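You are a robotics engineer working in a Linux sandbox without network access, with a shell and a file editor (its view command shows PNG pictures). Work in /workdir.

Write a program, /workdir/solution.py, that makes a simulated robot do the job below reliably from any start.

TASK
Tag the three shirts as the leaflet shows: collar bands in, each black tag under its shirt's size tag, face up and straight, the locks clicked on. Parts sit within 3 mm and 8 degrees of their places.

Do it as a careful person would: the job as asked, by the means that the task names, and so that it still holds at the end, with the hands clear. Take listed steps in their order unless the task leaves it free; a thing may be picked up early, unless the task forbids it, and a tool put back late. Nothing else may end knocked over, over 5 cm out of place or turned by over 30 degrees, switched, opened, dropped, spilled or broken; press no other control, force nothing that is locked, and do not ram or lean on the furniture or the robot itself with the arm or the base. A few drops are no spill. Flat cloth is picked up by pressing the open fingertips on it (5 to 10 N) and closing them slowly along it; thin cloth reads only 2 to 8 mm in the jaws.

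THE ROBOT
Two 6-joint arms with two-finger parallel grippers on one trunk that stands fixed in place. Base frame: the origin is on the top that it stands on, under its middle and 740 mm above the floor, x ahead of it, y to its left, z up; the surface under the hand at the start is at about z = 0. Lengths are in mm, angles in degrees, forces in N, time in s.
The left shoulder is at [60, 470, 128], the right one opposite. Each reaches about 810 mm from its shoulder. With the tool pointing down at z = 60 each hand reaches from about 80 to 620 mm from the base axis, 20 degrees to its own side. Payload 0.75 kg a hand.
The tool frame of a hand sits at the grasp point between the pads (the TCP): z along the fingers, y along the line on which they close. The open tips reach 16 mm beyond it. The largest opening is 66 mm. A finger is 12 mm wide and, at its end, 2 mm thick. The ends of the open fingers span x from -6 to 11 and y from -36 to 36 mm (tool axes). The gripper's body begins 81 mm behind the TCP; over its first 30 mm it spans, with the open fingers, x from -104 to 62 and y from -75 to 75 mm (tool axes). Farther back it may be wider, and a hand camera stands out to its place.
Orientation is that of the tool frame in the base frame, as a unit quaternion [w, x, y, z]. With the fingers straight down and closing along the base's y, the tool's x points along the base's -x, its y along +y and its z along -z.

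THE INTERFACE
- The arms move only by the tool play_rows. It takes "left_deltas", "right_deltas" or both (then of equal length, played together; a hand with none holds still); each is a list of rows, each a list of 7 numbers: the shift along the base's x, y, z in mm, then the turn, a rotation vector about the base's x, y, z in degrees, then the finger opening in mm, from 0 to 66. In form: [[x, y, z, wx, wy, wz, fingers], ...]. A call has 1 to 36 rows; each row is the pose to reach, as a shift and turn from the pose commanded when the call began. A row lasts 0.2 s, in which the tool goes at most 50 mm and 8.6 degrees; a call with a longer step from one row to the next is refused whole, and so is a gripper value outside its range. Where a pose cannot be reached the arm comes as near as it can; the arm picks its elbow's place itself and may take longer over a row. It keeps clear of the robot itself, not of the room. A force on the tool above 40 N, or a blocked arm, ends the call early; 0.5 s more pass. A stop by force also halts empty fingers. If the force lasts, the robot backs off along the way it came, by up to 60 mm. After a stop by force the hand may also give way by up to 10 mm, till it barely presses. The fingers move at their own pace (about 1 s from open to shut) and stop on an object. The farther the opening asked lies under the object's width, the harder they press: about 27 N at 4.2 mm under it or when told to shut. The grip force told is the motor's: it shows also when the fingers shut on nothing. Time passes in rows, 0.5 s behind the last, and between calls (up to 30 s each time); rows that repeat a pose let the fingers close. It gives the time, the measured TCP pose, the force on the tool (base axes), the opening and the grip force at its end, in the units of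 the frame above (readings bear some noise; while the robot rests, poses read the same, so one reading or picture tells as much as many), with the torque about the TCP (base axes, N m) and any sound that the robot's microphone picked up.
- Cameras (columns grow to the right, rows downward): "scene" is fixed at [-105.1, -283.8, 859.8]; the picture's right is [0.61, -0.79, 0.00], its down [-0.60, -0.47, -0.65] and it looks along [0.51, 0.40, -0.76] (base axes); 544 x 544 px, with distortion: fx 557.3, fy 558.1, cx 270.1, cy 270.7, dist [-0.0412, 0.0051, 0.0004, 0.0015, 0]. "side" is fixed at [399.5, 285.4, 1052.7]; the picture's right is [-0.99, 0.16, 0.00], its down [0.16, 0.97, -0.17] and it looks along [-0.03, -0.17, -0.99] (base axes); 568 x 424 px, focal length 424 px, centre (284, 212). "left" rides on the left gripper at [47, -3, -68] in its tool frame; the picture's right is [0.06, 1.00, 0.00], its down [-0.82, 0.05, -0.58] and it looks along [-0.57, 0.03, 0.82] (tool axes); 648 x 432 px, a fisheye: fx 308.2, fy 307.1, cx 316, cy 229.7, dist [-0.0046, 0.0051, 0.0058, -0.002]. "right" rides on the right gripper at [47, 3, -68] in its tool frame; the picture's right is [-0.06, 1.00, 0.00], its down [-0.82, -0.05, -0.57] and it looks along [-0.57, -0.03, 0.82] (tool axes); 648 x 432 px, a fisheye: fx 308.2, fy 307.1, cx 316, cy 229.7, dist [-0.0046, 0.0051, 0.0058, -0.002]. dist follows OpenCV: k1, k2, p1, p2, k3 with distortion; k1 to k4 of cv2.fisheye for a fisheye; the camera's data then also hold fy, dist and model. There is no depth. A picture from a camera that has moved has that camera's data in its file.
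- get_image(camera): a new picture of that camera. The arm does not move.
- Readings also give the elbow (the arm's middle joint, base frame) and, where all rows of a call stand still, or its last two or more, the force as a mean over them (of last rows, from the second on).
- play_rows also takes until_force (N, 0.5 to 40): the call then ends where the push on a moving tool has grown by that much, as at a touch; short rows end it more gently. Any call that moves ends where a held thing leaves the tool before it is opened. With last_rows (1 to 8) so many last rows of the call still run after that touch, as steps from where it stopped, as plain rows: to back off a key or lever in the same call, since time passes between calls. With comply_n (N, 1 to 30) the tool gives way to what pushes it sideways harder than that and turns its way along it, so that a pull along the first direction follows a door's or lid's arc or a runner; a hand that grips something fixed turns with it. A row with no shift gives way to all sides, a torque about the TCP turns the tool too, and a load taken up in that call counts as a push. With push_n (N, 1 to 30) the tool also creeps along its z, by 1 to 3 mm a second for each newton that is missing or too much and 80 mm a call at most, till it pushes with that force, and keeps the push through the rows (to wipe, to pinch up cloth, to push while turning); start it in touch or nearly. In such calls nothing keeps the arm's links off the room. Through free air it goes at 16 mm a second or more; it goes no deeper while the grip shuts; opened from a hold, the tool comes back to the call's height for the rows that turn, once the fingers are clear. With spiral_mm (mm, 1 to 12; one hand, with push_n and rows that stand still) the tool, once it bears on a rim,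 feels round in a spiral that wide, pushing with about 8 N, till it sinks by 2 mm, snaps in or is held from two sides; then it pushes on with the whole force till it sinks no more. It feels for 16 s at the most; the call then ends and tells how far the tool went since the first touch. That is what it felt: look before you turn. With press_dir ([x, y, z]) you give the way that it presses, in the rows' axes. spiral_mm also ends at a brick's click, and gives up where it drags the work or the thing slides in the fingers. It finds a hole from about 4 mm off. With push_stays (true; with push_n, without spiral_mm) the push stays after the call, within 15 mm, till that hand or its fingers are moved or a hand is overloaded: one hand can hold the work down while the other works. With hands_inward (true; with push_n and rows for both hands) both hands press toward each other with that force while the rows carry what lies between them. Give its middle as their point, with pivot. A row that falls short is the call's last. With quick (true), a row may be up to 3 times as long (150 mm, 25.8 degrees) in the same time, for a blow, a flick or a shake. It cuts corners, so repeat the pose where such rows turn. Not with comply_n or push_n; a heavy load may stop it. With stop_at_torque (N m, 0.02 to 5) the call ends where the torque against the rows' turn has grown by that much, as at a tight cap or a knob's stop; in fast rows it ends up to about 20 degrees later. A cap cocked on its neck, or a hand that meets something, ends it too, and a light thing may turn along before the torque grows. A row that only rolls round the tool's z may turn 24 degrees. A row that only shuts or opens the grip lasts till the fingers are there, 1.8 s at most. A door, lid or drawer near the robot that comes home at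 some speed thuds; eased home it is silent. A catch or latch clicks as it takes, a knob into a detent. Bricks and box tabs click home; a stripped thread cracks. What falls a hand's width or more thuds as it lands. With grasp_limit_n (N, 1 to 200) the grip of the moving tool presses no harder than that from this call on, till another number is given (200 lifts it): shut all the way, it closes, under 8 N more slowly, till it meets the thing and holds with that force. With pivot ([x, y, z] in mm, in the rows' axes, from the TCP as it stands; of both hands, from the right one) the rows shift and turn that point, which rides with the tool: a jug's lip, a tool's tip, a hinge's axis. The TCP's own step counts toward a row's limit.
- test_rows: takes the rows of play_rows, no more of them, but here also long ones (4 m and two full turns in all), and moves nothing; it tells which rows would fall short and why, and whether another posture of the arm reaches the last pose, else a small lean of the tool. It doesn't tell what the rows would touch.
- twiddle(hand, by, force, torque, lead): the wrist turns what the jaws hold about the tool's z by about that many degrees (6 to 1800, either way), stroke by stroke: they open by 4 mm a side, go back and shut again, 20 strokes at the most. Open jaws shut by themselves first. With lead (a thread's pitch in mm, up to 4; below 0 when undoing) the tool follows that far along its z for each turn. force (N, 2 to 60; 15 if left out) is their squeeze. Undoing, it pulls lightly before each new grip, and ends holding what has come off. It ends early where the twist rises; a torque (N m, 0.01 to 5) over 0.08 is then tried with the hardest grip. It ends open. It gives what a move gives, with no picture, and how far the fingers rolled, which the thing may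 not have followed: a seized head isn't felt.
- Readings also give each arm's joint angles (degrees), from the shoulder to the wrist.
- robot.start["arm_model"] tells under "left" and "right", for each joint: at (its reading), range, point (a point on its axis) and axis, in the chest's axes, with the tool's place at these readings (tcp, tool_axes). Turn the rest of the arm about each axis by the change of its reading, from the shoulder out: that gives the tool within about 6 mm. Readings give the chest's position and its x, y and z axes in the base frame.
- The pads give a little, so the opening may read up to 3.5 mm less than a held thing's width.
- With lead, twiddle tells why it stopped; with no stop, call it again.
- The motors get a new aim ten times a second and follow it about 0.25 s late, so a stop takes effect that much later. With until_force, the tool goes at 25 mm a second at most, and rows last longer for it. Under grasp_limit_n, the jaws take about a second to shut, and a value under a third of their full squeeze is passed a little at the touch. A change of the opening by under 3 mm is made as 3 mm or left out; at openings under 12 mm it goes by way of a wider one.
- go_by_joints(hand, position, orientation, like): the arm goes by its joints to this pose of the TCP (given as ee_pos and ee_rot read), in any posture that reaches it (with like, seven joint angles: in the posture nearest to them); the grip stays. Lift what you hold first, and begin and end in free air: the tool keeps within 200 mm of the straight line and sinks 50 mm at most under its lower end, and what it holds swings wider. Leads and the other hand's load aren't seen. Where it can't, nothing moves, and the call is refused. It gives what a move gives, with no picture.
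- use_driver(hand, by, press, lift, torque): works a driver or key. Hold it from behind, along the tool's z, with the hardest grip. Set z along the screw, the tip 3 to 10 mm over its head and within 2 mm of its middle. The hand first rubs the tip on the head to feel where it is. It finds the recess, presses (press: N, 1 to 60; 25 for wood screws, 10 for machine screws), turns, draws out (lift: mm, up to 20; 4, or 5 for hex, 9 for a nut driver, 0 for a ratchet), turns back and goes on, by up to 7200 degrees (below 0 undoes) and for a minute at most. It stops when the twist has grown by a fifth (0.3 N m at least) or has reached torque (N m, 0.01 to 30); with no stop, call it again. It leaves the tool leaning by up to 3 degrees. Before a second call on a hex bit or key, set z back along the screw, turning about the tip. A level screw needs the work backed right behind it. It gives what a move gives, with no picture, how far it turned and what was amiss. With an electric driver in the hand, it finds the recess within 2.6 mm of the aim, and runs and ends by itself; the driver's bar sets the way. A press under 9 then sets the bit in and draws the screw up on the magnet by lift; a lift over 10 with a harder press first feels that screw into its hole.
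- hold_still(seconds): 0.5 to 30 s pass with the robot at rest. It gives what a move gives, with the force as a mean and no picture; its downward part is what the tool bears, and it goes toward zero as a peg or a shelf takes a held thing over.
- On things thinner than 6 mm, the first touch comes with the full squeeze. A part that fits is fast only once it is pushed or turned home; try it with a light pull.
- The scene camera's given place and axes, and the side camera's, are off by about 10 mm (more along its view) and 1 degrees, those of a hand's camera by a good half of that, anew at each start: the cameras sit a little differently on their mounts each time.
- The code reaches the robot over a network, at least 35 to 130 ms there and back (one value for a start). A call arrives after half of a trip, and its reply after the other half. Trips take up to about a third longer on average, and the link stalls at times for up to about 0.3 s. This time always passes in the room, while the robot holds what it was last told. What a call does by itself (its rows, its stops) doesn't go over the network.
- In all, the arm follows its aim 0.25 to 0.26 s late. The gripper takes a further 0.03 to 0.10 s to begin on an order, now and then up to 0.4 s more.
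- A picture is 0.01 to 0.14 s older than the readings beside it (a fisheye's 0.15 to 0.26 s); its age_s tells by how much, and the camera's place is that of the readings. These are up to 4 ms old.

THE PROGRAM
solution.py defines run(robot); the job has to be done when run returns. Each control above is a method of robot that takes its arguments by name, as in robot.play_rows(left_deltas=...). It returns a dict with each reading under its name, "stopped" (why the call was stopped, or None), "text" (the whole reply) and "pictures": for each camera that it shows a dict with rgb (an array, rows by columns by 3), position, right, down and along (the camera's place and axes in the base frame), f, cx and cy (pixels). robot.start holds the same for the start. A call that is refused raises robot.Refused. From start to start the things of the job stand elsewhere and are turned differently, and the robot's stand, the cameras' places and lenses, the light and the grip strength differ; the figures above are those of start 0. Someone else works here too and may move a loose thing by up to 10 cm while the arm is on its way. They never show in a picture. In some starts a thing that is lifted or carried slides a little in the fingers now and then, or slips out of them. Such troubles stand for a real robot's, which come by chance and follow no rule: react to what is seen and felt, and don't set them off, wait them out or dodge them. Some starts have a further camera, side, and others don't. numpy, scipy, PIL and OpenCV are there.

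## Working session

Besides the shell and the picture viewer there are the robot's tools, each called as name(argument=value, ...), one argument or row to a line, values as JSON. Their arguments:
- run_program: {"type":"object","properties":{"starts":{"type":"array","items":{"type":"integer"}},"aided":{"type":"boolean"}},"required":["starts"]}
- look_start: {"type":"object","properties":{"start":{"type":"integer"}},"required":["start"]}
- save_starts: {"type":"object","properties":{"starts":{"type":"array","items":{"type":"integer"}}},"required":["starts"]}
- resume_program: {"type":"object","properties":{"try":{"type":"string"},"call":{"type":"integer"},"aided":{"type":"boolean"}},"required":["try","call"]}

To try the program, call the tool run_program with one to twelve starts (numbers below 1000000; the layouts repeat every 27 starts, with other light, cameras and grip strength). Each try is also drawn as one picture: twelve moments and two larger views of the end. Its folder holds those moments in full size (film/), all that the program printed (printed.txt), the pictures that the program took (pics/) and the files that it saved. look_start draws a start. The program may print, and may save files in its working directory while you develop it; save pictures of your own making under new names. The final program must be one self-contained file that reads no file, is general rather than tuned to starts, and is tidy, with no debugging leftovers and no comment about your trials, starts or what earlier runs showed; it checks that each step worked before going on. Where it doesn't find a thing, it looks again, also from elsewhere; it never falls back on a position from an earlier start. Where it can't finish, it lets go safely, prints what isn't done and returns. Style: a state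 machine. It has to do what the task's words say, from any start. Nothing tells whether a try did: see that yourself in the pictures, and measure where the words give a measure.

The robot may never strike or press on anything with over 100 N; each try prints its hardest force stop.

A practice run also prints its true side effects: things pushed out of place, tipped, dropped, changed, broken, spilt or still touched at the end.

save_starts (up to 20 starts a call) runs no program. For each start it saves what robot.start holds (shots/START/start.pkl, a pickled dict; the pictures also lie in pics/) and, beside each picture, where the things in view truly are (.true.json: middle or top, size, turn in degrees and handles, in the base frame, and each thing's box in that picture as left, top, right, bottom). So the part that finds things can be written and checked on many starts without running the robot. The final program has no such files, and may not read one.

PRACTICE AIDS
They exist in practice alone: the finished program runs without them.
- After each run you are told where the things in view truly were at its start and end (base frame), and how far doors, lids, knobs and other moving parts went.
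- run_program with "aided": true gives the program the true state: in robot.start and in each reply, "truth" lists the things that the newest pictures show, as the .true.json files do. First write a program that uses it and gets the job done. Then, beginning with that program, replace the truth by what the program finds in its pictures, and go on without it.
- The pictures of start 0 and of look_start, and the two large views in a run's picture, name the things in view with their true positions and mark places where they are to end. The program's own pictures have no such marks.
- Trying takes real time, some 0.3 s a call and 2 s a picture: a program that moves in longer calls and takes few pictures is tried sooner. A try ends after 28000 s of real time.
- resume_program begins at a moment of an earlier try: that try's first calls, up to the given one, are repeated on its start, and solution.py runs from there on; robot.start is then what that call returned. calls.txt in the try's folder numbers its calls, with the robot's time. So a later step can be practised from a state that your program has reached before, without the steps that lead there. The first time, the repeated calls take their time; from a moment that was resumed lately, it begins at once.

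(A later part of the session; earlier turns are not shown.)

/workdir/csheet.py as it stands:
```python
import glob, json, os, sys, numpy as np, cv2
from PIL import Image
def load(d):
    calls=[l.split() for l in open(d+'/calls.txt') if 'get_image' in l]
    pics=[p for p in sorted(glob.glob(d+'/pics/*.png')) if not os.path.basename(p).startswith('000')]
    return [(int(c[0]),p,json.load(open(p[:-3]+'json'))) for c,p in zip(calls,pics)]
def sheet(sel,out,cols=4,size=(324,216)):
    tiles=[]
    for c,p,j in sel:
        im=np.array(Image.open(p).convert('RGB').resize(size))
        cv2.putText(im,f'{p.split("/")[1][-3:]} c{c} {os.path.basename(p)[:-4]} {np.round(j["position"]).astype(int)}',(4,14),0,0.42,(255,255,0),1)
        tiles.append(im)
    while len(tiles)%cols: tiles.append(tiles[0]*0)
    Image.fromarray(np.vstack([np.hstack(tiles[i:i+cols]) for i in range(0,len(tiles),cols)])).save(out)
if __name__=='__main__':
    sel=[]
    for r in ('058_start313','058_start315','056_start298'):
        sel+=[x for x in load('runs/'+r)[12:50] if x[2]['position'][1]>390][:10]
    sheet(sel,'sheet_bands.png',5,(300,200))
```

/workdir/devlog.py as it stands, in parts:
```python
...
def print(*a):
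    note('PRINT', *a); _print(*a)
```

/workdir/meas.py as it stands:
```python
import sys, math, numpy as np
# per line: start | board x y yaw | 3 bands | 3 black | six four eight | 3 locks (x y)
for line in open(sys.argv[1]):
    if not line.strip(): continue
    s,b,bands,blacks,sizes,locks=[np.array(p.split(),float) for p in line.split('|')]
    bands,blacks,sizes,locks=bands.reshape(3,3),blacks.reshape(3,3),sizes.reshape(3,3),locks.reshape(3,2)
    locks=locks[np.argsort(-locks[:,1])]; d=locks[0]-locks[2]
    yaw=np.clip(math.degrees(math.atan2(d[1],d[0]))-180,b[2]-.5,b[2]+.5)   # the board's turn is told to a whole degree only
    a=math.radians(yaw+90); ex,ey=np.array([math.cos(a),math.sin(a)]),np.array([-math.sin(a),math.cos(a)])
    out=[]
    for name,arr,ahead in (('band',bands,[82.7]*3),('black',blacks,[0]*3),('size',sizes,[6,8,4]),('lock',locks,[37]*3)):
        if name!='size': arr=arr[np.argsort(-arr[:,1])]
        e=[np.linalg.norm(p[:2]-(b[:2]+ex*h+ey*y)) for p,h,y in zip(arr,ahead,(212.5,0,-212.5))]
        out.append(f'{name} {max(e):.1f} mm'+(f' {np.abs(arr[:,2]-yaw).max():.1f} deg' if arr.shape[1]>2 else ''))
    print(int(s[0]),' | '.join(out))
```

run_program(
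  starts=[456,436,459,467,509,491,451,465,496,502,449,466],
)

```text
start 456: the program ran to its end; ended at 976 s after 477 calls; force stops 0; side effects: none; picture: runs/066_start456/film.png
truly, at the start (base frame, mm): shirt board middle [295.0, 23.0, 20.0], turned -92.0 degrees; collar band middle [213.0, 451.0, 10.0], turned -61.0 degrees; black hang tag middle [505.0, 341.0, 14.0], turned -92.0 degrees; size six tag middle [499.0, 95.0, 14.0], turned -92.0 degrees; collar band middle [311.0, 503.0, 10.0], turned -91.0 degrees; black hang tag middle [500.0, 177.0, 14.0], turned -92.0 degrees; size four tag middle [497.0, -69.0, 14.0], turned -92.0 degrees; collar band middle [406.0, 461.0, 10.0], turned -96.0 degrees; black hang tag middle [495.0, 13.0, 14.0], turned -92.0 degrees; size eight tag middle [502.0, 259.0, 14.0], turned -92.0 degrees; tag lock middle [511.0, -149.0, 12.0], turned 88.0 degrees; tag lock middle [474.0, -190.0, 12.0], turned 88.0 degrees; tag lock middle [509.0, -233.0, 12.0], turned 88.0 degrees; tag rack middle [499.0, 61.0, 7.0], turned -92.0 degrees; tagging leaflet middle [676.0, 87.0, 133.0], turned -92.0 degrees; thumb nut middle [310.0, -425.0, 7.0], turned 90.0 degrees
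truly, at the end (base frame, mm): shirt board middle [295.0, 23.0, 20.0], turned -92.0 degrees; collar band middle [371.0, -193.0, 32.0], turned -92.0 degrees; black hang tag middle [301.0, 235.0, 25.0], turned -92.0 degrees; size six tag middle [307.0, 236.0, 25.0], turned -92.0 degrees; collar band middle [384.0, 234.0, 32.0], turned -92.0 degrees; black hang tag middle [294.0, 24.0, 25.0], turned -92.0 degrees; size four tag middle [303.0, 24.0, 25.0], turned -91.0 degrees; collar band middle [378.0, 21.0, 32.0], turned -92.0 degrees; black hang tag middle [288.0, -189.0, 25.0], turned -92.0 degrees; size eight tag middle [291.0, -190.0, 25.0], turned -92.0 degrees; tag lock middle [338.0, 235.0, 35.0], turned 80.0 degrees; tag lock middle [332.0, 22.0, 35.0], turned 86.0 degrees; tag lock middle [325.0, -191.0, 35.0], turned 87.0 degrees; thumb nut middle [310.0, -425.0, 7.0], turned 90.0 degrees; thumb nut middle [250.0, -425.0, 7.0], turned 90.0 degrees; eyelet middle [370.0, -425.0, 8.0], turned 90.0 degrees
Setback: the size 8 tag is not in the fingers as it should be
Setback: the size 8 tag is not in the fingers as it should be
Setback: the size 8 tag is not in the fingers as it should be
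Setback: the size 8 tag is not in the fingers as it should be
Setback: the size 8 tag is not in the fingers as it should be
Shirt 6 is tagged.
Shirt 4 is tagged.
Shirt 8 is tagged.

start 436: the program ran to its end; ended at 910 s after 439 calls; force stops 0; side effects: none; picture: runs/066_start436/film.png
truly, at the start (base frame, mm): shirt board middle [291.0, 43.0, 20.0], turned -93.0 degrees; collar band middle [197.0, 456.0, 10.0], turned -117.0 degrees; black hang tag middle [499.0, 336.0, 14.0], turned -90.0 degrees; size six tag middle [500.0, 90.0, 14.0], turned -90.0 degrees; collar band middle [292.0, 471.0, 10.0], turned -105.0 degrees; black hang tag middle [499.0, 172.0, 14.0], turned -90.0 degrees; size four tag middle [502.0, -74.0, 14.0], turned -90.0 degrees; collar band middle [396.0, 432.0, 10.0], turned -113.0 degrees; black hang tag middle [498.0, 8.0, 14.0], turned -90.0 degrees; size eight tag middle [499.0, 254.0, 14.0], turned -90.0 degrees; tag lock middle [519.0, -154.0, 12.0], turned 90.0 degrees; tag lock middle [483.0, -196.0, 12.0], turned 90.0 degrees; tag lock middle [519.0, -238.0, 12.0], turned 90.0 degrees; tag rack middle [501.0, 56.0, 7.0], turned -90.0 degrees; tagging leaflet middle [665.0, 112.0, 133.0], turned -89.0 degrees; thumb nut middle [310.0, -425.0, 7.0], turned 90.0 degrees
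truly, at the end (base frame, mm): shirt board middle [291.0, 43.0, 20.0], turned -93.0 degrees; collar band middle [375.0, 37.0, 32.0], turned -95.0 degrees; black hang tag middle [302.0, 255.0, 25.0], turned -94.0 degrees; size six tag middle [308.0, 255.0, 25.0], turned -93.0 degrees; collar band middle [385.0, 250.0, 32.0], turned -93.0 degrees; black hang tag middle [290.0, 42.0, 25.0], turned -93.0 degrees; size four tag middle [298.0, 44.0, 25.0], turned -93.0 degrees; collar band middle [363.0, -174.0, 32.0], turned -94.0 degrees; black hang tag middle [279.0, -170.0, 25.0], turned -93.0 degrees; size eight tag middle [283.0, -171.0, 25.0], turned -93.0 degrees; tag lock middle [340.0, 253.0, 35.0], turned 85.0 degrees; tag lock middle [328.0, 41.0, 35.0], turned 88.0 degrees; tag lock middle [317.0, -172.0, 35.0], turned 92.0 degrees; thumb nut middle [310.0, -425.0, 7.0], turned 90.0 degrees; eyelet middle [370.0, -425.0, 8.0], turned 90.0 degrees; thumb nut middle [250.0, -425.0, 7.0], turned 90.0 degrees
Shirt 6 is tagged.
Shirt 4 is tagged.
Shirt 8 is tagged.

start 459: the program ran to its end; ended at 883 s after 427 calls; force stops 0; side effects: none; picture: runs/066_start459/film.png
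truly, at the start (base frame, mm): shirt board middle [294.0, 43.0, 20.0], turned -92.0 degrees; collar band middle [208.0, 466.0, 10.0], turned -82.0 degrees; black hang tag middle [505.0, 344.0, 14.0], turned -91.0 degrees; size six tag middle [502.0, 98.0, 14.0], turned -91.0 degrees; collar band middle [288.0, 494.0, 10.0], turned -81.0 degrees; black hang tag middle [502.0, 180.0, 14.0], turned -91.0 degrees; size four tag middle [501.0, -66.0, 14.0], turned -91.0 degrees; collar band middle [481.0, 470.0, 10.0], turned -94.0 degrees; black hang tag middle [498.0, 16.0, 14.0], turned -91.0 degrees; size eight tag middle [503.0, 262.0, 14.0], turned -91.0 degrees; tag lock middle [516.0, -146.0, 12.0], turned 89.0 degrees; tag lock middle [479.0, -187.0, 12.0], turned 89.0 degrees; tag lock middle [514.0, -230.0, 12.0], turned 89.0 degrees; tag rack middle [502.0, 64.0, 7.0], turned -91.0 degrees; thumb nut middle [310.0, -425.0, 7.0], turned 90.0 degrees; eyelet middle [370.0, -425.0, 8.0], turned 90.0 degrees
truly, at the end (base frame, mm): shirt board middle [294.0, 43.0, 20.0], turned -92.0 degrees; collar band middle [368.0, -173.0, 32.0], turned -94.0 degrees; black hang tag middle [303.0, 256.0, 25.0], turned -92.0 degrees; size six tag middle [309.0, 255.0, 25.0], turned -92.0 degrees; collar band middle [387.0, 252.0, 32.0], turned -92.0 degrees; black hang tag middle [294.0, 41.0, 25.0], turned -92.0 degrees; size four tag middle [301.0, 43.0, 25.0], turned -93.0 degrees; collar band middle [377.0, 39.0, 32.0], turned -93.0 degrees; black hang tag middle [284.0, -171.0, 25.0], turned -93.0 degrees; size eight tag middle [288.0, -170.0, 25.0], turned -93.0 degrees; tag lock middle [340.0, 254.0, 35.0], turned 81.0 degrees; tag lock middle [331.0, 41.0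, 35.0], turned 88.0 degrees; tag lock middle [322.0, -172.0, 35.0], turned 84.0 degrees; thumb nut middle [310.0, -425.0, 7.0], turned 90.0 degrees; thumb nut middle [250.0, -425.0, 7.0], turned 90.0 degrees; eyelet middle [370.0, -425.0, 8.0], turned 90.0 degrees
Shirt 6 is tagged.
Shirt 4 is tagged.
Shirt 8 is tagged.

start 467: the program ran to its end; ended at 882 s after 428 calls; force stops 0; side effects: none; picture: runs/066_start467/film.png
truly, at the start (base frame, mm): shirt board middle [290.0, 27.0, 20.0], turned -93.0 degrees; collar band middle [193.0, 462.0, 10.0], turned -105.0 degrees; black hang tag middle [518.0, 396.0, 14.0], turned -92.0 degrees; size six tag middle [512.0, 150.0, 14.0], turned -92.0 degrees; collar band middle [315.0, 427.0, 10.0], turned -114.0 degrees; black hang tag middle [513.0, 232.0, 14.0], turned -92.0 degrees; size four tag middle [509.0, -14.0, 14.0], turned -92.0 degrees; collar band middle [401.0, 480.0, 10.0], turned -84.0 degrees; black hang tag middle [508.0, 68.0, 14.0], turned -92.0 degrees; size eight tag middle [515.0, 314.0, 14.0], turned -92.0 degrees; tag lock middle [523.0, -94.0, 12.0], turned 88.0 degrees; tag lock middle [486.0, -135.0, 12.0], turned 88.0 degrees; tag lock middle [521.0, -178.0, 12.0], turned 88.0 degrees; tag rack middle [512.0, 116.0, 7.0], turned -92.0 degrees; thumb nut middle [310.0, -425.0, 7.0], turned 90.0 degrees; eyelet middle [370.0, -425.0, 8.0], turned 90.0 degrees
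truly, at the end (base frame, mm): shirt board middle [290.0, 27.0, 20.0], turned -93.0 degrees; collar band middle [373.0, 22.0, 32.0], turned -94.0 degrees; black hang tag middle [302.0, 240.0, 25.0], turned -94.0 degrees; size six tag middle [308.0, 239.0, 25.0], turned -94.0 degrees; collar band middle [359.0, -191.0, 32.0], turned -94.0 degrees; black hang tag middle [289.0, 27.0, 25.0], turned -94.0 degrees; size four tag middle [297.0, 27.0, 25.0], turned -94.0 degrees; collar band middle [386.0, 235.0, 32.0], turned -94.0 degrees; black hang tag middle [276.0, -186.0, 25.0], turned -93.0 degrees; size eight tag middle [280.0, -185.0, 25.0], turned -93.0 degrees; tag lock middle [340.0, 238.0, 35.0], turned 43.0 degrees; tag lock middle [327.0, 25.0, 35.0], turned 86.0 degrees; tag lock middle [314.0, -188.0, 35.0], turned 85.0 degrees; thumb nut middle [310.0, -425.0, 7.0], turned 90.0 degrees; thumb nut middle [250.0, -425.0, 7.0], turned 90.0 degrees; eyelet middle [370.0, -425.0, 8.0], turned 90.0 degrees
Setback: the lock is not where it was
Shirt 6 is tagged.
Shirt 4 is tagged.
Shirt 8 is tagged.

start 509: the program ran to its end; ended at 895 s after 434 calls; force stops 0; side effects: none; picture: runs/066_start509/film.png
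truly, at the start (base frame, mm): shirt board middle [273.0, 63.0, 20.0], turned -92.0 degrees; collar band middle [201.0, 454.0, 10.0], turned -92.0 degrees; black hang tag middle [487.0, 448.0, 14.0], turned -89.0 degrees; size six tag middle [492.0, 202.0, 14.0], turned -89.0 degrees; collar band middle [293.0, 482.0, 10.0], turned -86.0 degrees; black hang tag middle [489.0, 284.0, 14.0], turned -89.0 degrees; size four tag middle [496.0, 38.0, 14.0], turned -89.0 degrees; collar band middle [396.0, 476.0, 10.0], turned -97.0 degrees; black hang tag middle [491.0, 120.0, 14.0], turned -89.0 degrees; size eight tag middle [488.0, 366.0, 14.0], turned -89.0 degrees; tag lock middle [514.0, -42.0, 12.0], turned 91.0 degrees; tag lock middle [478.0, -84.0, 12.0], turned 91.0 degrees; tag lock middle [515.0, -126.0, 12.0], turned 91.0 degrees; tag rack middle [494.0, 168.0, 7.0], turned -89.0 degrees; tagging leaflet middle [681.0, 77.0, 133.0], turned -86.0 degrees; thumb nut middle [310.0, -425.0, 7.0], turned 90.0 degrees
truly, at the end (base frame, mm): shirt board middle [273.0, 63.0, 20.0], turned -92.0 degrees; collar band middle [347.0, -153.0, 32.0], turned -93.0 degrees; black hang tag middle [281.0, 276.0, 25.0], turned -93.0 degrees; size six tag middle [287.0, 276.0, 25.0], turned -92.0 degrees; collar band middle [365.0, 271.0, 32.0], turned -93.0 degrees; black hang tag middle [272.0, 62.0, 25.0], turned -92.0 degrees; size four tag middle [280.0, 62.0, 25.0], turned -92.0 degrees; collar band middle [356.0, 59.0, 32.0], turned -92.0 degrees; black hang tag middle [263.0, -151.0, 25.0], turned -92.0 degrees; size eight tag middle [268.0, -151.0, 25.0], turned -93.0 degrees; tag lock middle [318.0, 274.0, 35.0], turned 44.0 degrees; tag lock middle [310.0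, 61.0, 35.0], turned 86.0 degrees; tag lock middle [301.0, -152.0, 35.0], turned 87.0 degrees; thumb nut middle [310.0, -425.0, 7.0], turned 90.0 degrees; eyelet middle [370.0, -425.0, 8.0], turned 90.0 degrees; thumb nut middle [250.0, -425.0, 7.0], turned 90.0 degrees
Shirt 6 is tagged.
Shirt 4 is tagged.
Shirt 8 is tagged.

start 491: the program ran to its end; ended at 986 s after 461 calls; force stops 0; side effects: none; picture: runs/066_start491/film.png
truly, at the start (base frame, mm): shirt board middle [280.0, 66.0, 20.0], turned -96.0 degrees; collar band middle [194.0, 463.0, 10.0], turned -108.0 degrees; black hang tag middle [516.0, 361.0, 14.0], turned -91.0 degrees; size six tag middle [516.0, 115.0, 14.0], turned -91.0 degrees; collar band middle [306.0, 505.0, 10.0], turned -89.0 degrees; black hang tag middle [515.0, 197.0, 14.0], turned -91.0 degrees; size four tag middle [517.0, -49.0, 14.0], turned -91.0 degrees; collar band middle [449.0, 483.0, 10.0], turned -74.0 degrees; black hang tag middle [513.0, 33.0, 14.0], turned -91.0 degrees; size eight tag middle [516.0, 279.0, 14.0], turned -91.0 degrees; tag lock middle [533.0, -129.0, 12.0], turned 89.0 degrees; tag lock middle [496.0, -171.0, 12.0], turned 89.0 degrees; tag lock middle [532.0, -213.0, 12.0], turned 89.0 degrees; tag rack middle [517.0, 81.0, 7.0], turned -91.0 degrees; tagging leaflet middle [688.0, 109.0, 133.0], turned -92.0 degrees; thumb nut middle [310.0, -425.0, 7.0], turned 90.0 degrees
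truly, at the end (base frame, mm): shirt board middle [280.0, 66.0, 20.0], turned -96.0 degrees; collar band middle [341.0, -154.0, 32.0], turned -97.0 degrees; black hang tag middle [302.0, 278.0, 25.0], turned -96.0 degrees; size six tag middle [307.0, 278.0, 25.0], turned -96.0 degrees; collar band middle [385.0, 270.0, 32.0], turned -96.0 degrees; black hang tag middle [280.0, 65.0, 25.0], turned -96.0 degrees; size four tag middle [287.0, 66.0, 25.0], turned -96.0 degrees; collar band middle [363.0, 57.0, 32.0], turned -96.0 degrees; black hang tag middle [258.0, -146.0, 25.0], turned -96.0 degrees; size eight tag middle [262.0, -145.0, 25.0], turned -96.0 degrees; tag lock middle [339.0, 274.0, 35.0], turned 82.0 degrees; tag lock middle [317.0, 62.0, 35.0], turned 103.0 degrees; tag lock middle [295.0, -149.0, 35.0], turned 83.0 degrees; thumb nut middle [310.0, -425.0, 7.0], turned 90.0 degrees; thumb nut middle [250.0, -425.0, 7.0], turned 90.0 degrees; eyelet middle [370.0, -425.0, 8.0], turned 90.0 degrees
Shirt 6 is tagged.
Shirt 4 is tagged.
Shirt 8 is tagged.

start 451: the program ran to its end; ended at 940 s after 457 calls; force stops 0; side effects: none; picture: runs/066_start451/film.png
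truly, at the start (base frame, mm): shirt board middle [276.0, 39.0, 20.0], turned -85.0 degrees; collar band middle [234.0, 459.0, 10.0], turned -102.0 degrees; black hang tag middle [499.0, 385.0, 14.0], turned -91.0 degrees; size six tag middle [497.0, 139.0, 14.0], turned -91.0 degrees; collar band middle [329.0, 471.0, 10.0], turned -90.0 degrees; black hang tag middle [497.0, 221.0, 14.0], turned -91.0 degrees; size four tag middle [497.0, -25.0, 14.0], turned -91.0 degrees; collar band middle [447.0, 497.0, 10.0], turned -111.0 degrees; black hang tag middle [494.0, 57.0, 14.0], turned -91.0 degrees; size eight tag middle [498.0, 303.0, 14.0], turned -91.0 degrees; tag lock middle [513.0, -105.0, 12.0], turned 89.0 degrees; tag lock middle [476.0, -146.0, 12.0], turned 89.0 degrees; tag lock middle [511.0, -189.0, 12.0], turned 89.0 degrees; tag rack middle [498.0, 105.0, 7.0], turned -91.0 degrees; tagging leaflet middle [677.0, 115.0, 133.0], turned -95.0 degrees; thumb nut middle [310.0, -425.0, 7.0], turned 90.0 degrees
truly, at the end (base frame, mm): shirt board middle [276.0, 39.0, 20.0], turned -85.0 degrees; collar band middle [378.0, -166.0, 32.0], turned -86.0 degrees; black hang tag middle [256.0, 251.0, 25.0], turned -85.0 degrees; size six tag middle [262.0, 252.0, 25.0], turned -85.0 degrees; collar band middle [358.0, 46.0, 32.0], turned -85.0 degrees; black hang tag middle [276.0, 41.0, 25.0], turned -85.0 degrees; size four tag middle [284.0, 41.0, 25.0], turned -85.0 degrees; collar band middle [340.0, 259.0, 32.0], turned -85.0 degrees; black hang tag middle [295.0, -173.0, 25.0], turned -85.0 degrees; size eight tag middle [299.0, -172.0, 25.0], turned -85.0 degrees; tag lock middle [294.0, 255.0, 35.0], turned 95.0 degrees; tag lock middle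 [313.0, 43.0, 35.0], turned 115.0 degrees; tag lock middle [332.0, -169.0, 35.0], turned 97.0 degrees; thumb nut middle [310.0, -425.0, 7.0], turned 90.0 degrees; thumb nut middle [250.0, -425.0, 7.0], turned 90.0 degrees; eyelet middle [370.0, -425.0, 8.0], turned 90.0 degrees
Setback: the lock is not where it was
Shirt 6 is tagged.
Shirt 4 is tagged.
Shirt 8 is tagged.

start 465: the program ran to its end; ended at 915 s after 436 calls; force stops 0; side effects: none; picture: runs/066_start465/film.png
truly, at the start (base frame, mm): shirt board middle [287.0, 75.0, 20.0], turned -87.0 degrees; collar band middle [214.0, 479.0, 10.0], turned -73.0 degrees; black hang tag middle [499.0, 350.0, 14.0], turned -90.0 degrees; size six tag middle [501.0, 104.0, 14.0], turned -90.0 degrees; collar band middle [317.0, 478.0, 10.0], turned -115.0 degrees; black hang tag middle [499.0, 186.0, 14.0], turned -90.0 degrees; size four tag middle [503.0, -60.0, 14.0], turned -90.0 degrees; collar band middle [417.0, 487.0, 10.0], turned -103.0 degrees; black hang tag middle [499.0, 22.0, 14.0], turned -90.0 degrees; size eight tag middle [499.0, 268.0, 14.0], turned -90.0 degrees; tag lock middle [520.0, -140.0, 12.0], turned 90.0 degrees; tag lock middle [484.0, -182.0, 12.0], turned 90.0 degrees; tag lock middle [520.0, -224.0, 12.0], turned 90.0 degrees; tag rack middle [502.0, 70.0, 7.0], turned -90.0 degrees; tagging leaflet middle [662.0, 149.0, 133.0], turned -89.0 degrees; eyelet middle [370.0, -425.0, 8.0], turned 90.0 degrees
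truly, at the end (base frame, mm): shirt board middle [287.0, 75.0, 20.0], turned -87.0 degrees; collar band middle [357.0, 291.0, 32.0], turned -87.0 degrees; black hang tag middle [273.0, 288.0, 25.0], turned -87.0 degrees; size six tag middle [279.0, 288.0, 25.0], turned -87.0 degrees; collar band middle [370.0, 79.0, 32.0], turned -87.0 degrees; black hang tag middle [287.0, 77.0, 25.0], turned -88.0 degrees; size four tag middle [295.0, 75.0, 25.0], turned -87.0 degrees; collar band middle [382.0, -132.0, 32.0], turned -87.0 degrees; black hang tag middle [298.0, -136.0, 25.0], turned -87.0 degrees; size eight tag middle [302.0, -138.0, 25.0], turned -87.0 degrees; tag lock middle [311.0, 290.0, 35.0], turned 95.0 degrees; tag lock middle [324.0, 77.0, 35.0], turned 138.0 degrees; tag lock middle [336.0, -136.0, 35.0], turned 95.0 degrees; thumb nut middle [310.0, -425.0, 7.0], turned 90.0 degrees; thumb nut middle [250.0, -425.0, 7.0], turned 90.0 degrees; eyelet middle [370.0, -425.0, 8.0], turned 90.0 degrees
Shirt 6 is tagged.
Shirt 4 is tagged.
Shirt 8 is tagged.

start 496: the program ran to its end; ended at 879 s after 421 calls; force stops 0; side effects: none; picture: runs/066_start496/film.png
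truly, at the start (base frame, mm): shirt board middle [259.0, 51.0, 20.0], turned -86.0 degrees; collar band middle [205.0, 444.0, 10.0], turned -105.0 degrees; black hang tag middle [473.0, 354.0, 14.0], turned -89.0 degrees; size six tag middle [480.0, 109.0, 14.0], turned -89.0 degrees; collar band middle [325.0, 471.0, 10.0], turned -98.0 degrees; black hang tag middle [476.0, 191.0, 14.0], turned -89.0 degrees; size four tag middle [486.0, -55.0, 14.0], turned -89.0 degrees; collar band middle [465.0, 467.0, 10.0], turned -81.0 degrees; black hang tag middle [480.0, 27.0, 14.0], turned -89.0 degrees; size eight tag middle [475.0, 273.0, 14.0], turned -89.0 degrees; tag lock middle [505.0, -135.0, 12.0], turned 91.0 degrees; tag lock middle [469.0, -178.0, 12.0], turned 91.0 degrees; tag lock middle [506.0, -219.0, 12.0], turned 91.0 degrees; tag rack middle [482.0, 75.0, 7.0], turned -89.0 degrees; eyelet middle [370.0, -425.0, 8.0], turned 90.0 degrees; thumb nut middle [310.0, -425.0, 7.0], turned 90.0 degrees
truly, at the end (base frame, mm): shirt board middle [259.0, 51.0, 20.0], turned -86.0 degrees; collar band middle [355.0, -155.0, 32.0], turned -87.0 degrees; black hang tag middle [243.0, 264.0, 25.0], turned -86.0 degrees; size six tag middle [249.0, 264.0, 25.0], turned -86.0 degrees; collar band middle [326.0, 269.0, 32.0], turned -86.0 degrees; black hang tag middle [257.0, 50.0, 25.0], turned -86.0 degrees; size four tag middle [265.0, 51.0, 25.0], turned -86.0 degrees; collar band middle [342.0, 56.0, 32.0], turned -87.0 degrees; black hang tag middle [272.0, -161.0, 25.0], turned -86.0 degrees; size eight tag middle [275.0, -161.0, 25.0], turned -86.0 degrees; tag lock middle [281.0, 266.0, 35.0], turned 90.0 degrees; tag lock middle [295.0, 54.0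, 35.0], turned 95.0 degrees; tag lock middle [310.0, -159.0, 35.0], turned 90.0 degrees; thumb nut middle [310.0, -425.0, 7.0], turned 90.0 degrees; thumb nut middle [250.0, -425.0, 7.0], turned 90.0 degrees; eyelet middle [370.0, -425.0, 8.0], turned 90.0 degrees
Shirt 6 is tagged.
Shirt 4 is tagged.
Shirt 8 is tagged.

start 502: the program ran to its end; ended at 972 s after 473 calls; force stops 0; side effects: none; picture: runs/066_start502/film.png
truly, at the start (base frame, mm): shirt board middle [285.0, 71.0, 20.0], turned -86.0 degrees; collar band middle [223.0, 466.0, 10.0], turned -89.0 degrees; black hang tag middle [496.0, 364.0, 14.0], turned -90.0 degrees; size six tag middle [497.0, 118.0, 14.0], turned -90.0 degrees; collar band middle [309.0, 490.0, 10.0], turned -107.0 degrees; black hang tag middle [495.0, 200.0, 14.0], turned -90.0 degrees; size four tag middle [498.0, -46.0, 14.0], turned -90.0 degrees; collar band middle [515.0, 473.0, 10.0], turned -77.0 degrees; black hang tag middle [495.0, 36.0, 14.0], turned -90.0 degrees; size eight tag middle [495.0, 282.0, 14.0], turned -90.0 degrees; tag lock middle [515.0, -127.0, 12.0], turned 90.0 degrees; tag lock middle [479.0, -168.0, 12.0], turned 90.0 degrees; tag lock middle [515.0, -211.0, 12.0], turned 90.0 degrees; tag rack middle [498.0, 84.0, 7.0], turned -90.0 degrees; tagging leaflet middle [663.0, 92.0, 133.0], turned -90.0 degrees; thumb nut middle [310.0, -425.0, 7.0], turned 90.0 degrees
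truly, at the end (base frame, mm): shirt board middle [285.0, 71.0, 20.0], turned -86.0 degrees; collar band middle [369.0, 76.0, 32.0], turned -87.0 degrees; black hang tag middle [269.0, 284.0, 25.0], turned -86.0 degrees; size six tag middle [275.0, 285.0, 25.0], turned -86.0 degrees; collar band middle [353.0, 288.0, 32.0], turned -86.0 degrees; black hang tag middle [284.0, 70.0, 25.0], turned -86.0 degrees; size four tag middle [292.0, 72.0, 25.0], turned -86.0 degrees; collar band middle [383.0, -136.0, 32.0], turned -86.0 degrees; black hang tag middle [299.0, -142.0, 25.0], turned -86.0 degrees; size eight tag middle [303.0, -141.0, 25.0], turned -86.0 degrees; tag lock middle [307.0, 286.0, 35.0], turned 103.0 degrees; tag lock middle [322.0, 73.0, 35.0], turned 114.0 degrees; tag lock middle [337.0, -139.0, 35.0], turned 96.0 degrees; thumb nut middle [310.0, -425.0, 7.0], turned 90.0 degrees; thumb nut middle [250.0, -425.0, 7.0], turned 90.0 degrees; eyelet middle [370.0, -425.0, 8.0], turned 90.0 degrees
Shirt 6 is tagged.
Shirt 4 is tagged.
Shirt 8 is tagged.

start 449: the program ran to its end; ended at 946 s after 458 calls; force stops 0; side effects: none; picture: runs/066_start449/film.png
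truly, at the start (base frame, mm): shirt board middle [284.0, 37.0, 20.0], turned -95.0 degrees; collar band middle [228.0, 486.0, 10.0], turned -81.0 degrees; black hang tag middle [508.0, 363.0, 14.0], turned -91.0 degrees; size six tag middle [504.0, 117.0, 14.0], turned -91.0 degrees; collar band middle [329.0, 504.0, 10.0], turned -87.0 degrees; black hang tag middle [504.0, 199.0, 14.0], turned -91.0 degrees; size four tag middle [503.0, -47.0, 14.0], turned -91.0 degrees; collar band middle [438.0, 476.0, 10.0], turned -79.0 degrees; black hang tag middle [501.0, 35.0, 14.0], turned -91.0 degrees; size eight tag middle [506.0, 281.0, 14.0], turned -91.0 degrees; tag lock middle [518.0, -128.0, 12.0], turned 89.0 degrees; tag lock middle [481.0, -169.0, 12.0], turned 89.0 degrees; tag lock middle [516.0, -212.0, 12.0], turned 89.0 degrees; tag rack middle [505.0, 83.0, 7.0], turned -91.0 degrees; tagging leaflet middle [682.0, 39.0, 133.0], turned -92.0 degrees; eyelet middle [370.0, -425.0, 8.0], turned 90.0 degrees
truly, at the end (base frame, mm): shirt board middle [284.0, 37.0, 20.0], turned -95.0 degrees; collar band middle [348.0, -183.0, 32.0], turned -95.0 degrees; black hang tag middle [301.0, 250.0, 25.0], turned -95.0 degrees; size six tag middle [308.0, 248.0, 25.0], turned -95.0 degrees; collar band middle [385.0, 242.0, 32.0], turned -95.0 degrees; black hang tag middle [283.0, 38.0, 25.0], turned -95.0 degrees; size four tag middle [291.0, 36.0, 25.0], turned -95.0 degrees; collar band middle [367.0, 29.0, 32.0], turned -95.0 degrees; black hang tag middle [265.0, -174.0, 25.0], turned -95.0 degrees; size eight tag middle [268.0, -175.0, 25.0], turned -95.0 degrees; tag lock middle [339.0, 246.0, 35.0], turned 80.0 degrees; tag lock middle [321.0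, 34.0, 35.0], turned 87.0 degrees; tag lock middle [303.0, -178.0, 35.0], turned 83.0 degrees; thumb nut middle [310.0, -425.0, 7.0], turned 90.0 degrees; thumb nut middle [250.0, -425.0, 7.0], turned 90.0 degrees; eyelet middle [370.0, -425.0, 8.0], turned 90.0 degrees
Setback: the collar band is not where it was
Setback: the collar band is not where it was
Shirt 6 is tagged.
Shirt 4 is tagged.
Shirt 8 is tagged.

start 466: the program ran to its end; ended at 997 s after 481 calls; force stops 0; side effects: none; picture: runs/066_start466/film.png
truly, at the start (base frame, mm): shirt board middle [267.0, 82.0, 20.0], turned -95.0 degrees; collar band middle [230.0, 497.0, 10.0], turned -106.0 degrees; black hang tag middle [488.0, 364.0, 14.0], turned -89.0 degrees; size six tag middle [492.0, 118.0, 14.0], turned -89.0 degrees; collar band middle [310.0, 468.0, 10.0], turned -94.0 degrees; black hang tag middle [489.0, 200.0, 14.0], turned -89.0 degrees; size four tag middle [495.0, -46.0, 14.0], turned -89.0 degrees; collar band middle [417.0, 478.0, 10.0], turned -63.0 degrees; black hang tag middle [491.0, 36.0, 14.0], turned -89.0 degrees; size eight tag middle [488.0, 282.0, 14.0], turned -89.0 degrees; tag lock middle [513.0, -126.0, 12.0], turned 91.0 degrees; tag lock middle [478.0, -168.0, 12.0], turned 91.0 degrees; tag lock middle [514.0, -210.0, 12.0], turned 91.0 degrees; tag rack middle [493.0, 84.0, 7.0], turned -89.0 degrees; tagging leaflet middle [687.0, 7.0, 133.0], turned -90.0 degrees; eyelet middle [370.0, -425.0, 8.0], turned 90.0 degrees
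truly, at the end (base frame, mm): shirt board middle [267.0, 82.0, 20.0], turned -95.0 degrees; collar band middle [368.0, 286.0, 32.0], turned -95.0 degrees; black hang tag middle [285.0, 295.0, 25.0], turned -95.0 degrees; size six tag middle [291.0, 293.0, 25.0], turned -95.0 degrees; collar band middle [331.0, -138.0, 32.0], turned -95.0 degrees; black hang tag middle [266.0, 81.0, 25.0], turned -95.0 degrees; size four tag middle [274.0, 80.0, 25.0], turned -95.0 degrees; collar band middle [350.0, 74.0, 32.0], turned -97.0 degrees; black hang tag middle [248.0, -131.0, 25.0], turned -95.0 degrees; size eight tag middle [252.0, -131.0, 25.0], turned -95.0 degrees; tag lock middle [322.0, 291.0, 35.0], turned 107.0 degrees; tag lock middle [304.0, 78.0, 35.0], turned 133.0 degrees; tag lock middle [286.0, -134.0, 35.0], turned 96.0 degrees; thumb nut middle [310.0, -425.0, 7.0], turned 90.0 degrees; thumb nut middle [250.0, -425.0, 7.0], turned 90.0 degrees; eyelet middle [370.0, -425.0, 8.0], turned 90.0 degrees
Setback: the left arm was stopped: stopped in row 8 (left hand): the held thing left the tool; the commanded pose is now the measured one
Shirt 6 is tagged.
Shirt 4 is tagged.
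Shirt 8 is tagged.
```

```bash
cd /workdir && cat > r066.txt <<'EOF'
307 | 259 51 -86 | 356 -156 -87 327 269 -87 341 57 -87 | 244 265 -86 258 52 -86 272 -163 -86 | 250 264 -86 267 52 -86 276 -161 -86 | 281 266 295 54 309 -159
456 | 295 23 -92 | 371 -193 -92 384 234 -92 378 21 -92 | 301 235 -92 294 24 -92 288 -189 -92 | 307 236 -92 303 24 -91 291 -190 -92 | 338 235 332 22 325 -191
436 | 291 43 -93 | 375 37 -95 385 250 -93 363 -174 -94 | 302 255 -94 290 42 -93 279 -170 -93 | 308 255 -93 298 44 -93 283 -171 -93 | 340 253 328 41 317 -172
459 | 294 43 -92 | 368 -173 -94 387 252 -92 377 39 -93 | 303 256 -92 294 41 -92 284 -171 -93 | 309 255 -92 301 43 -93 288 -170 -93 | 340 254 331 41 322 -172
467 | 290 27 -93 | 373 22 -94 359 -191 -94 386 235 -94 | 302 240 -94 289 27 -94 276 -186 -93 | 308 239 -94 297 27 -94 280 -185 -93 | 340 238 327 25 314 -188
509 | 273 63 -92 | 347 -153 -93 365 271 -93 356 59 -92 | 281 276 -93 272 62 -92 263 -151 -92 | 287 276 -92 280 62 -92 268 -151 -93 | 318 274 310 61 301 -152
491 | 280 66 -96 | 341 -154 -97 385 270 -96 363 57 -96 | 302 278 -96 280 65 -96 258 -146 -96 | 307 278 -96 287 66 -96 262 -145 -96 | 339 274 317 62 295 -149
451 | 276 39 -85 | 378 -166 -86 358 46 -85 340 259 -85 | 256 251 -85 276 41 -85 295 -173 -85 | 262 252 -85 284 41 -85 299 -172 -85 | 294 255 313 43 332 -169
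465 | 287 75 -87 | 357 291 -87 370 79 -87 382 -132 -87 | 273 288 -87 287 77 -88 298 -136 -87 | 279 288 -87 295 75 -87 302 -138 -87 | 311 290 324 77 336 -136
496 | 259 51 -86 | 355 -155 -87 326 269 -86 342 56 -87 | 243 264 -86 257 50 -86 272 -161 -86 | 249 264 -86 265 51 -86 275 -161 -86 | 281 266 295 54 310 -159
502 | 285 71 -86 | 369 76 -87 353 288 -86 383 -136 -86 | 269 284 -86 284 70 -86 299 -142 -86 | 275 285 -86 292 72 -86 303 -141 -86 | 307 286 322 73 337 -139
449 | 284 37 -95 | 348 -183 -95 385 242 -95 367 29 -95 | 301 250 -95 283 38 -95 265 -174 -95 | 308 248 -95 291 36 -95 268 -175 -95 | 339 246 321 34 303 -178
466 | 267 82 -95 | 368 286 -95 331 -138 -95 350 74 -97 | 285 295 -95 266 81 -95 248 -131 -95 | 291 293 -95 274 80 -95 252 -131 -95 | 322 291 304 78 286 -134
EOF
python3 meas.py r066.txt; python3 - <<'EOF'
from csheet import *
a=load('runs/066_start456')
print([(i,x[0],x[1][-9:-4],np.round(x[2]['position']).astype(int).tolist()) for i,x in enumerate(a) if 55<i<105])
EOF
```

```text
307 band 0.8 mm 0.8 deg | black 2.2 mm 0.2 deg | size 1.2 mm 0.2 deg | lock 1.1 mm
456 band 1.1 mm 0.3 deg | black 1.4 mm 0.3 deg | size 1.6 mm 0.7 deg | lock 0.9 mm
436 band 2.1 mm 1.9 deg | black 1.4 mm 0.9 deg | size 1.7 mm 0.1 deg | lock 1.0 mm
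459 band 1.4 mm 1.6 deg | black 2.0 mm 0.6 deg | size 1.2 mm 0.6 deg | lock 1.1 mm
467 band 1.1 mm 0.5 deg | black 1.4 mm 0.5 deg | size 1.1 mm 0.5 deg | lock 1.2 mm
509 band 1.4 mm 0.7 deg | black 2.3 mm 0.7 deg | size 1.6 mm 0.7 deg | lock 1.3 mm
491 band 1.4 mm 1.1 deg | black 1.0 mm 0.1 deg | size 1.6 mm 0.1 deg | lock 0.5 mm
451 band 1.1 mm 1.1 deg | black 2.0 mm 0.1 deg | size 1.3 mm 0.1 deg | lock 1.1 mm
465 band 1.0 mm 0.4 deg | black 2.0 mm 1.4 deg | size 1.8 mm 0.4 deg | lock 1.1 mm
496 band 1.1 mm 0.9 deg | black 2.2 mm 0.1 deg | size 2.5 mm 0.1 deg | lock 1.0 mm
502 band 1.7 mm 1.0 deg | black 1.5 mm 0.0 deg | size 1.9 mm 0.0 deg | lock 0.6 mm
449 band 1.3 mm 0.1 deg | black 1.6 mm 0.1 deg | size 2.0 mm 0.1 deg | lock 0.4 mm
466 band 1.4 mm 2.2 deg | black 1.6 mm 0.2 deg | size 1.6 mm 0.2 deg | lock 1.1 mm
[(56, 191, '_left', [223, 22, 96]), (57, 196, '_left', [230, 21, 161]), (58, 198, '_left', [434, 257, 137]), (59, 200, '_left', [432, 258, 94]), (60, 204, '_left', [433, 258, 130]), (61, 206, '_left', [221, 19, 129]), (62, 216, 'right', [118, 29, 153]), (63, 218, 'right', [113, 28, 105]), (64, 223, 'right', [115, 27, 137]), (65, 225, 'right', [232, -189, 139]), (66, 227, 'right', [214, -191, 119]), (67, 229, 'right', [214, -191, 156]), (68, 231, 'right', [236, -191, 143]), (69, 233, 'right', [216, -191, 120]), (70, 235, 'right', [215, -190, 157]), (71, 237, 'right', [237, -194, 145]), (72, 239, 'right', [213, -192, 120]), (73, 242, 'right', [212, -188, 107]), (74, 244, 'right', [211, -188, 155]), (75, 252, 'right', [118, 31, 155]), (76, 254, 'right', [115, 31, 104]), (77, 259, 'right', [114, 30, 135]), (78, 261, 'right', [231, -190, 137]), (79, 263, 'right', [212, -191, 118]), (80, 265, 'right', [211, -190, 154]), (81, 267, 'right', [235, -190, 141]), (82,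 269, 'right', [235, -190, 156]), (83, 271, 'right', [234, -192, 141]), (84, 273, 'right', [210, -187, 114]), (85, 276, 'right', [210, -189, 103]), (86, 281, 'right', [230, -207, 162]), (87, 284, '_left', [429, 92, 136]), (88, 286, '_left', [432, 94, 92]), (89, 291, '_left', [430, 94, 130]), (90, 293, '_left', [229, 235, 131]), (91, 295, '_left', [236, 235, 108]), (92, 298, '_left', [237, 234, 100]), (93, 303, '_left', [235, 235, 162]), (94, 306, 'right', [435, -68, 139]), (95, 308, 'right', [438, -69, 94]), (96, 312, 'right', [438, -68, 134]), (97, 314, 'right', [232, 26, 133]), (98, 316, 'right', [245, 24, 112]), (99, 319, 'right', [246, 25, 101]), (100, 321, 'right', [249, 23, 112]), (101, 324, 'right', [249, 24, 103]), (102, 329, 'right', [242, 24, 165]), (103, 331, 'right', [450, -152, 144]), (104, 333, 'right', [450, -150, 97])]
```

```bash
cd /workdir && python3 - <<'EOF'
from csheet import *
a=load('runs/066_start456')
sheet(a[63:75]+a[77:87]+a[98:100],'s456.png',4,(390,260))
EOF
```

```text
(no output)
```

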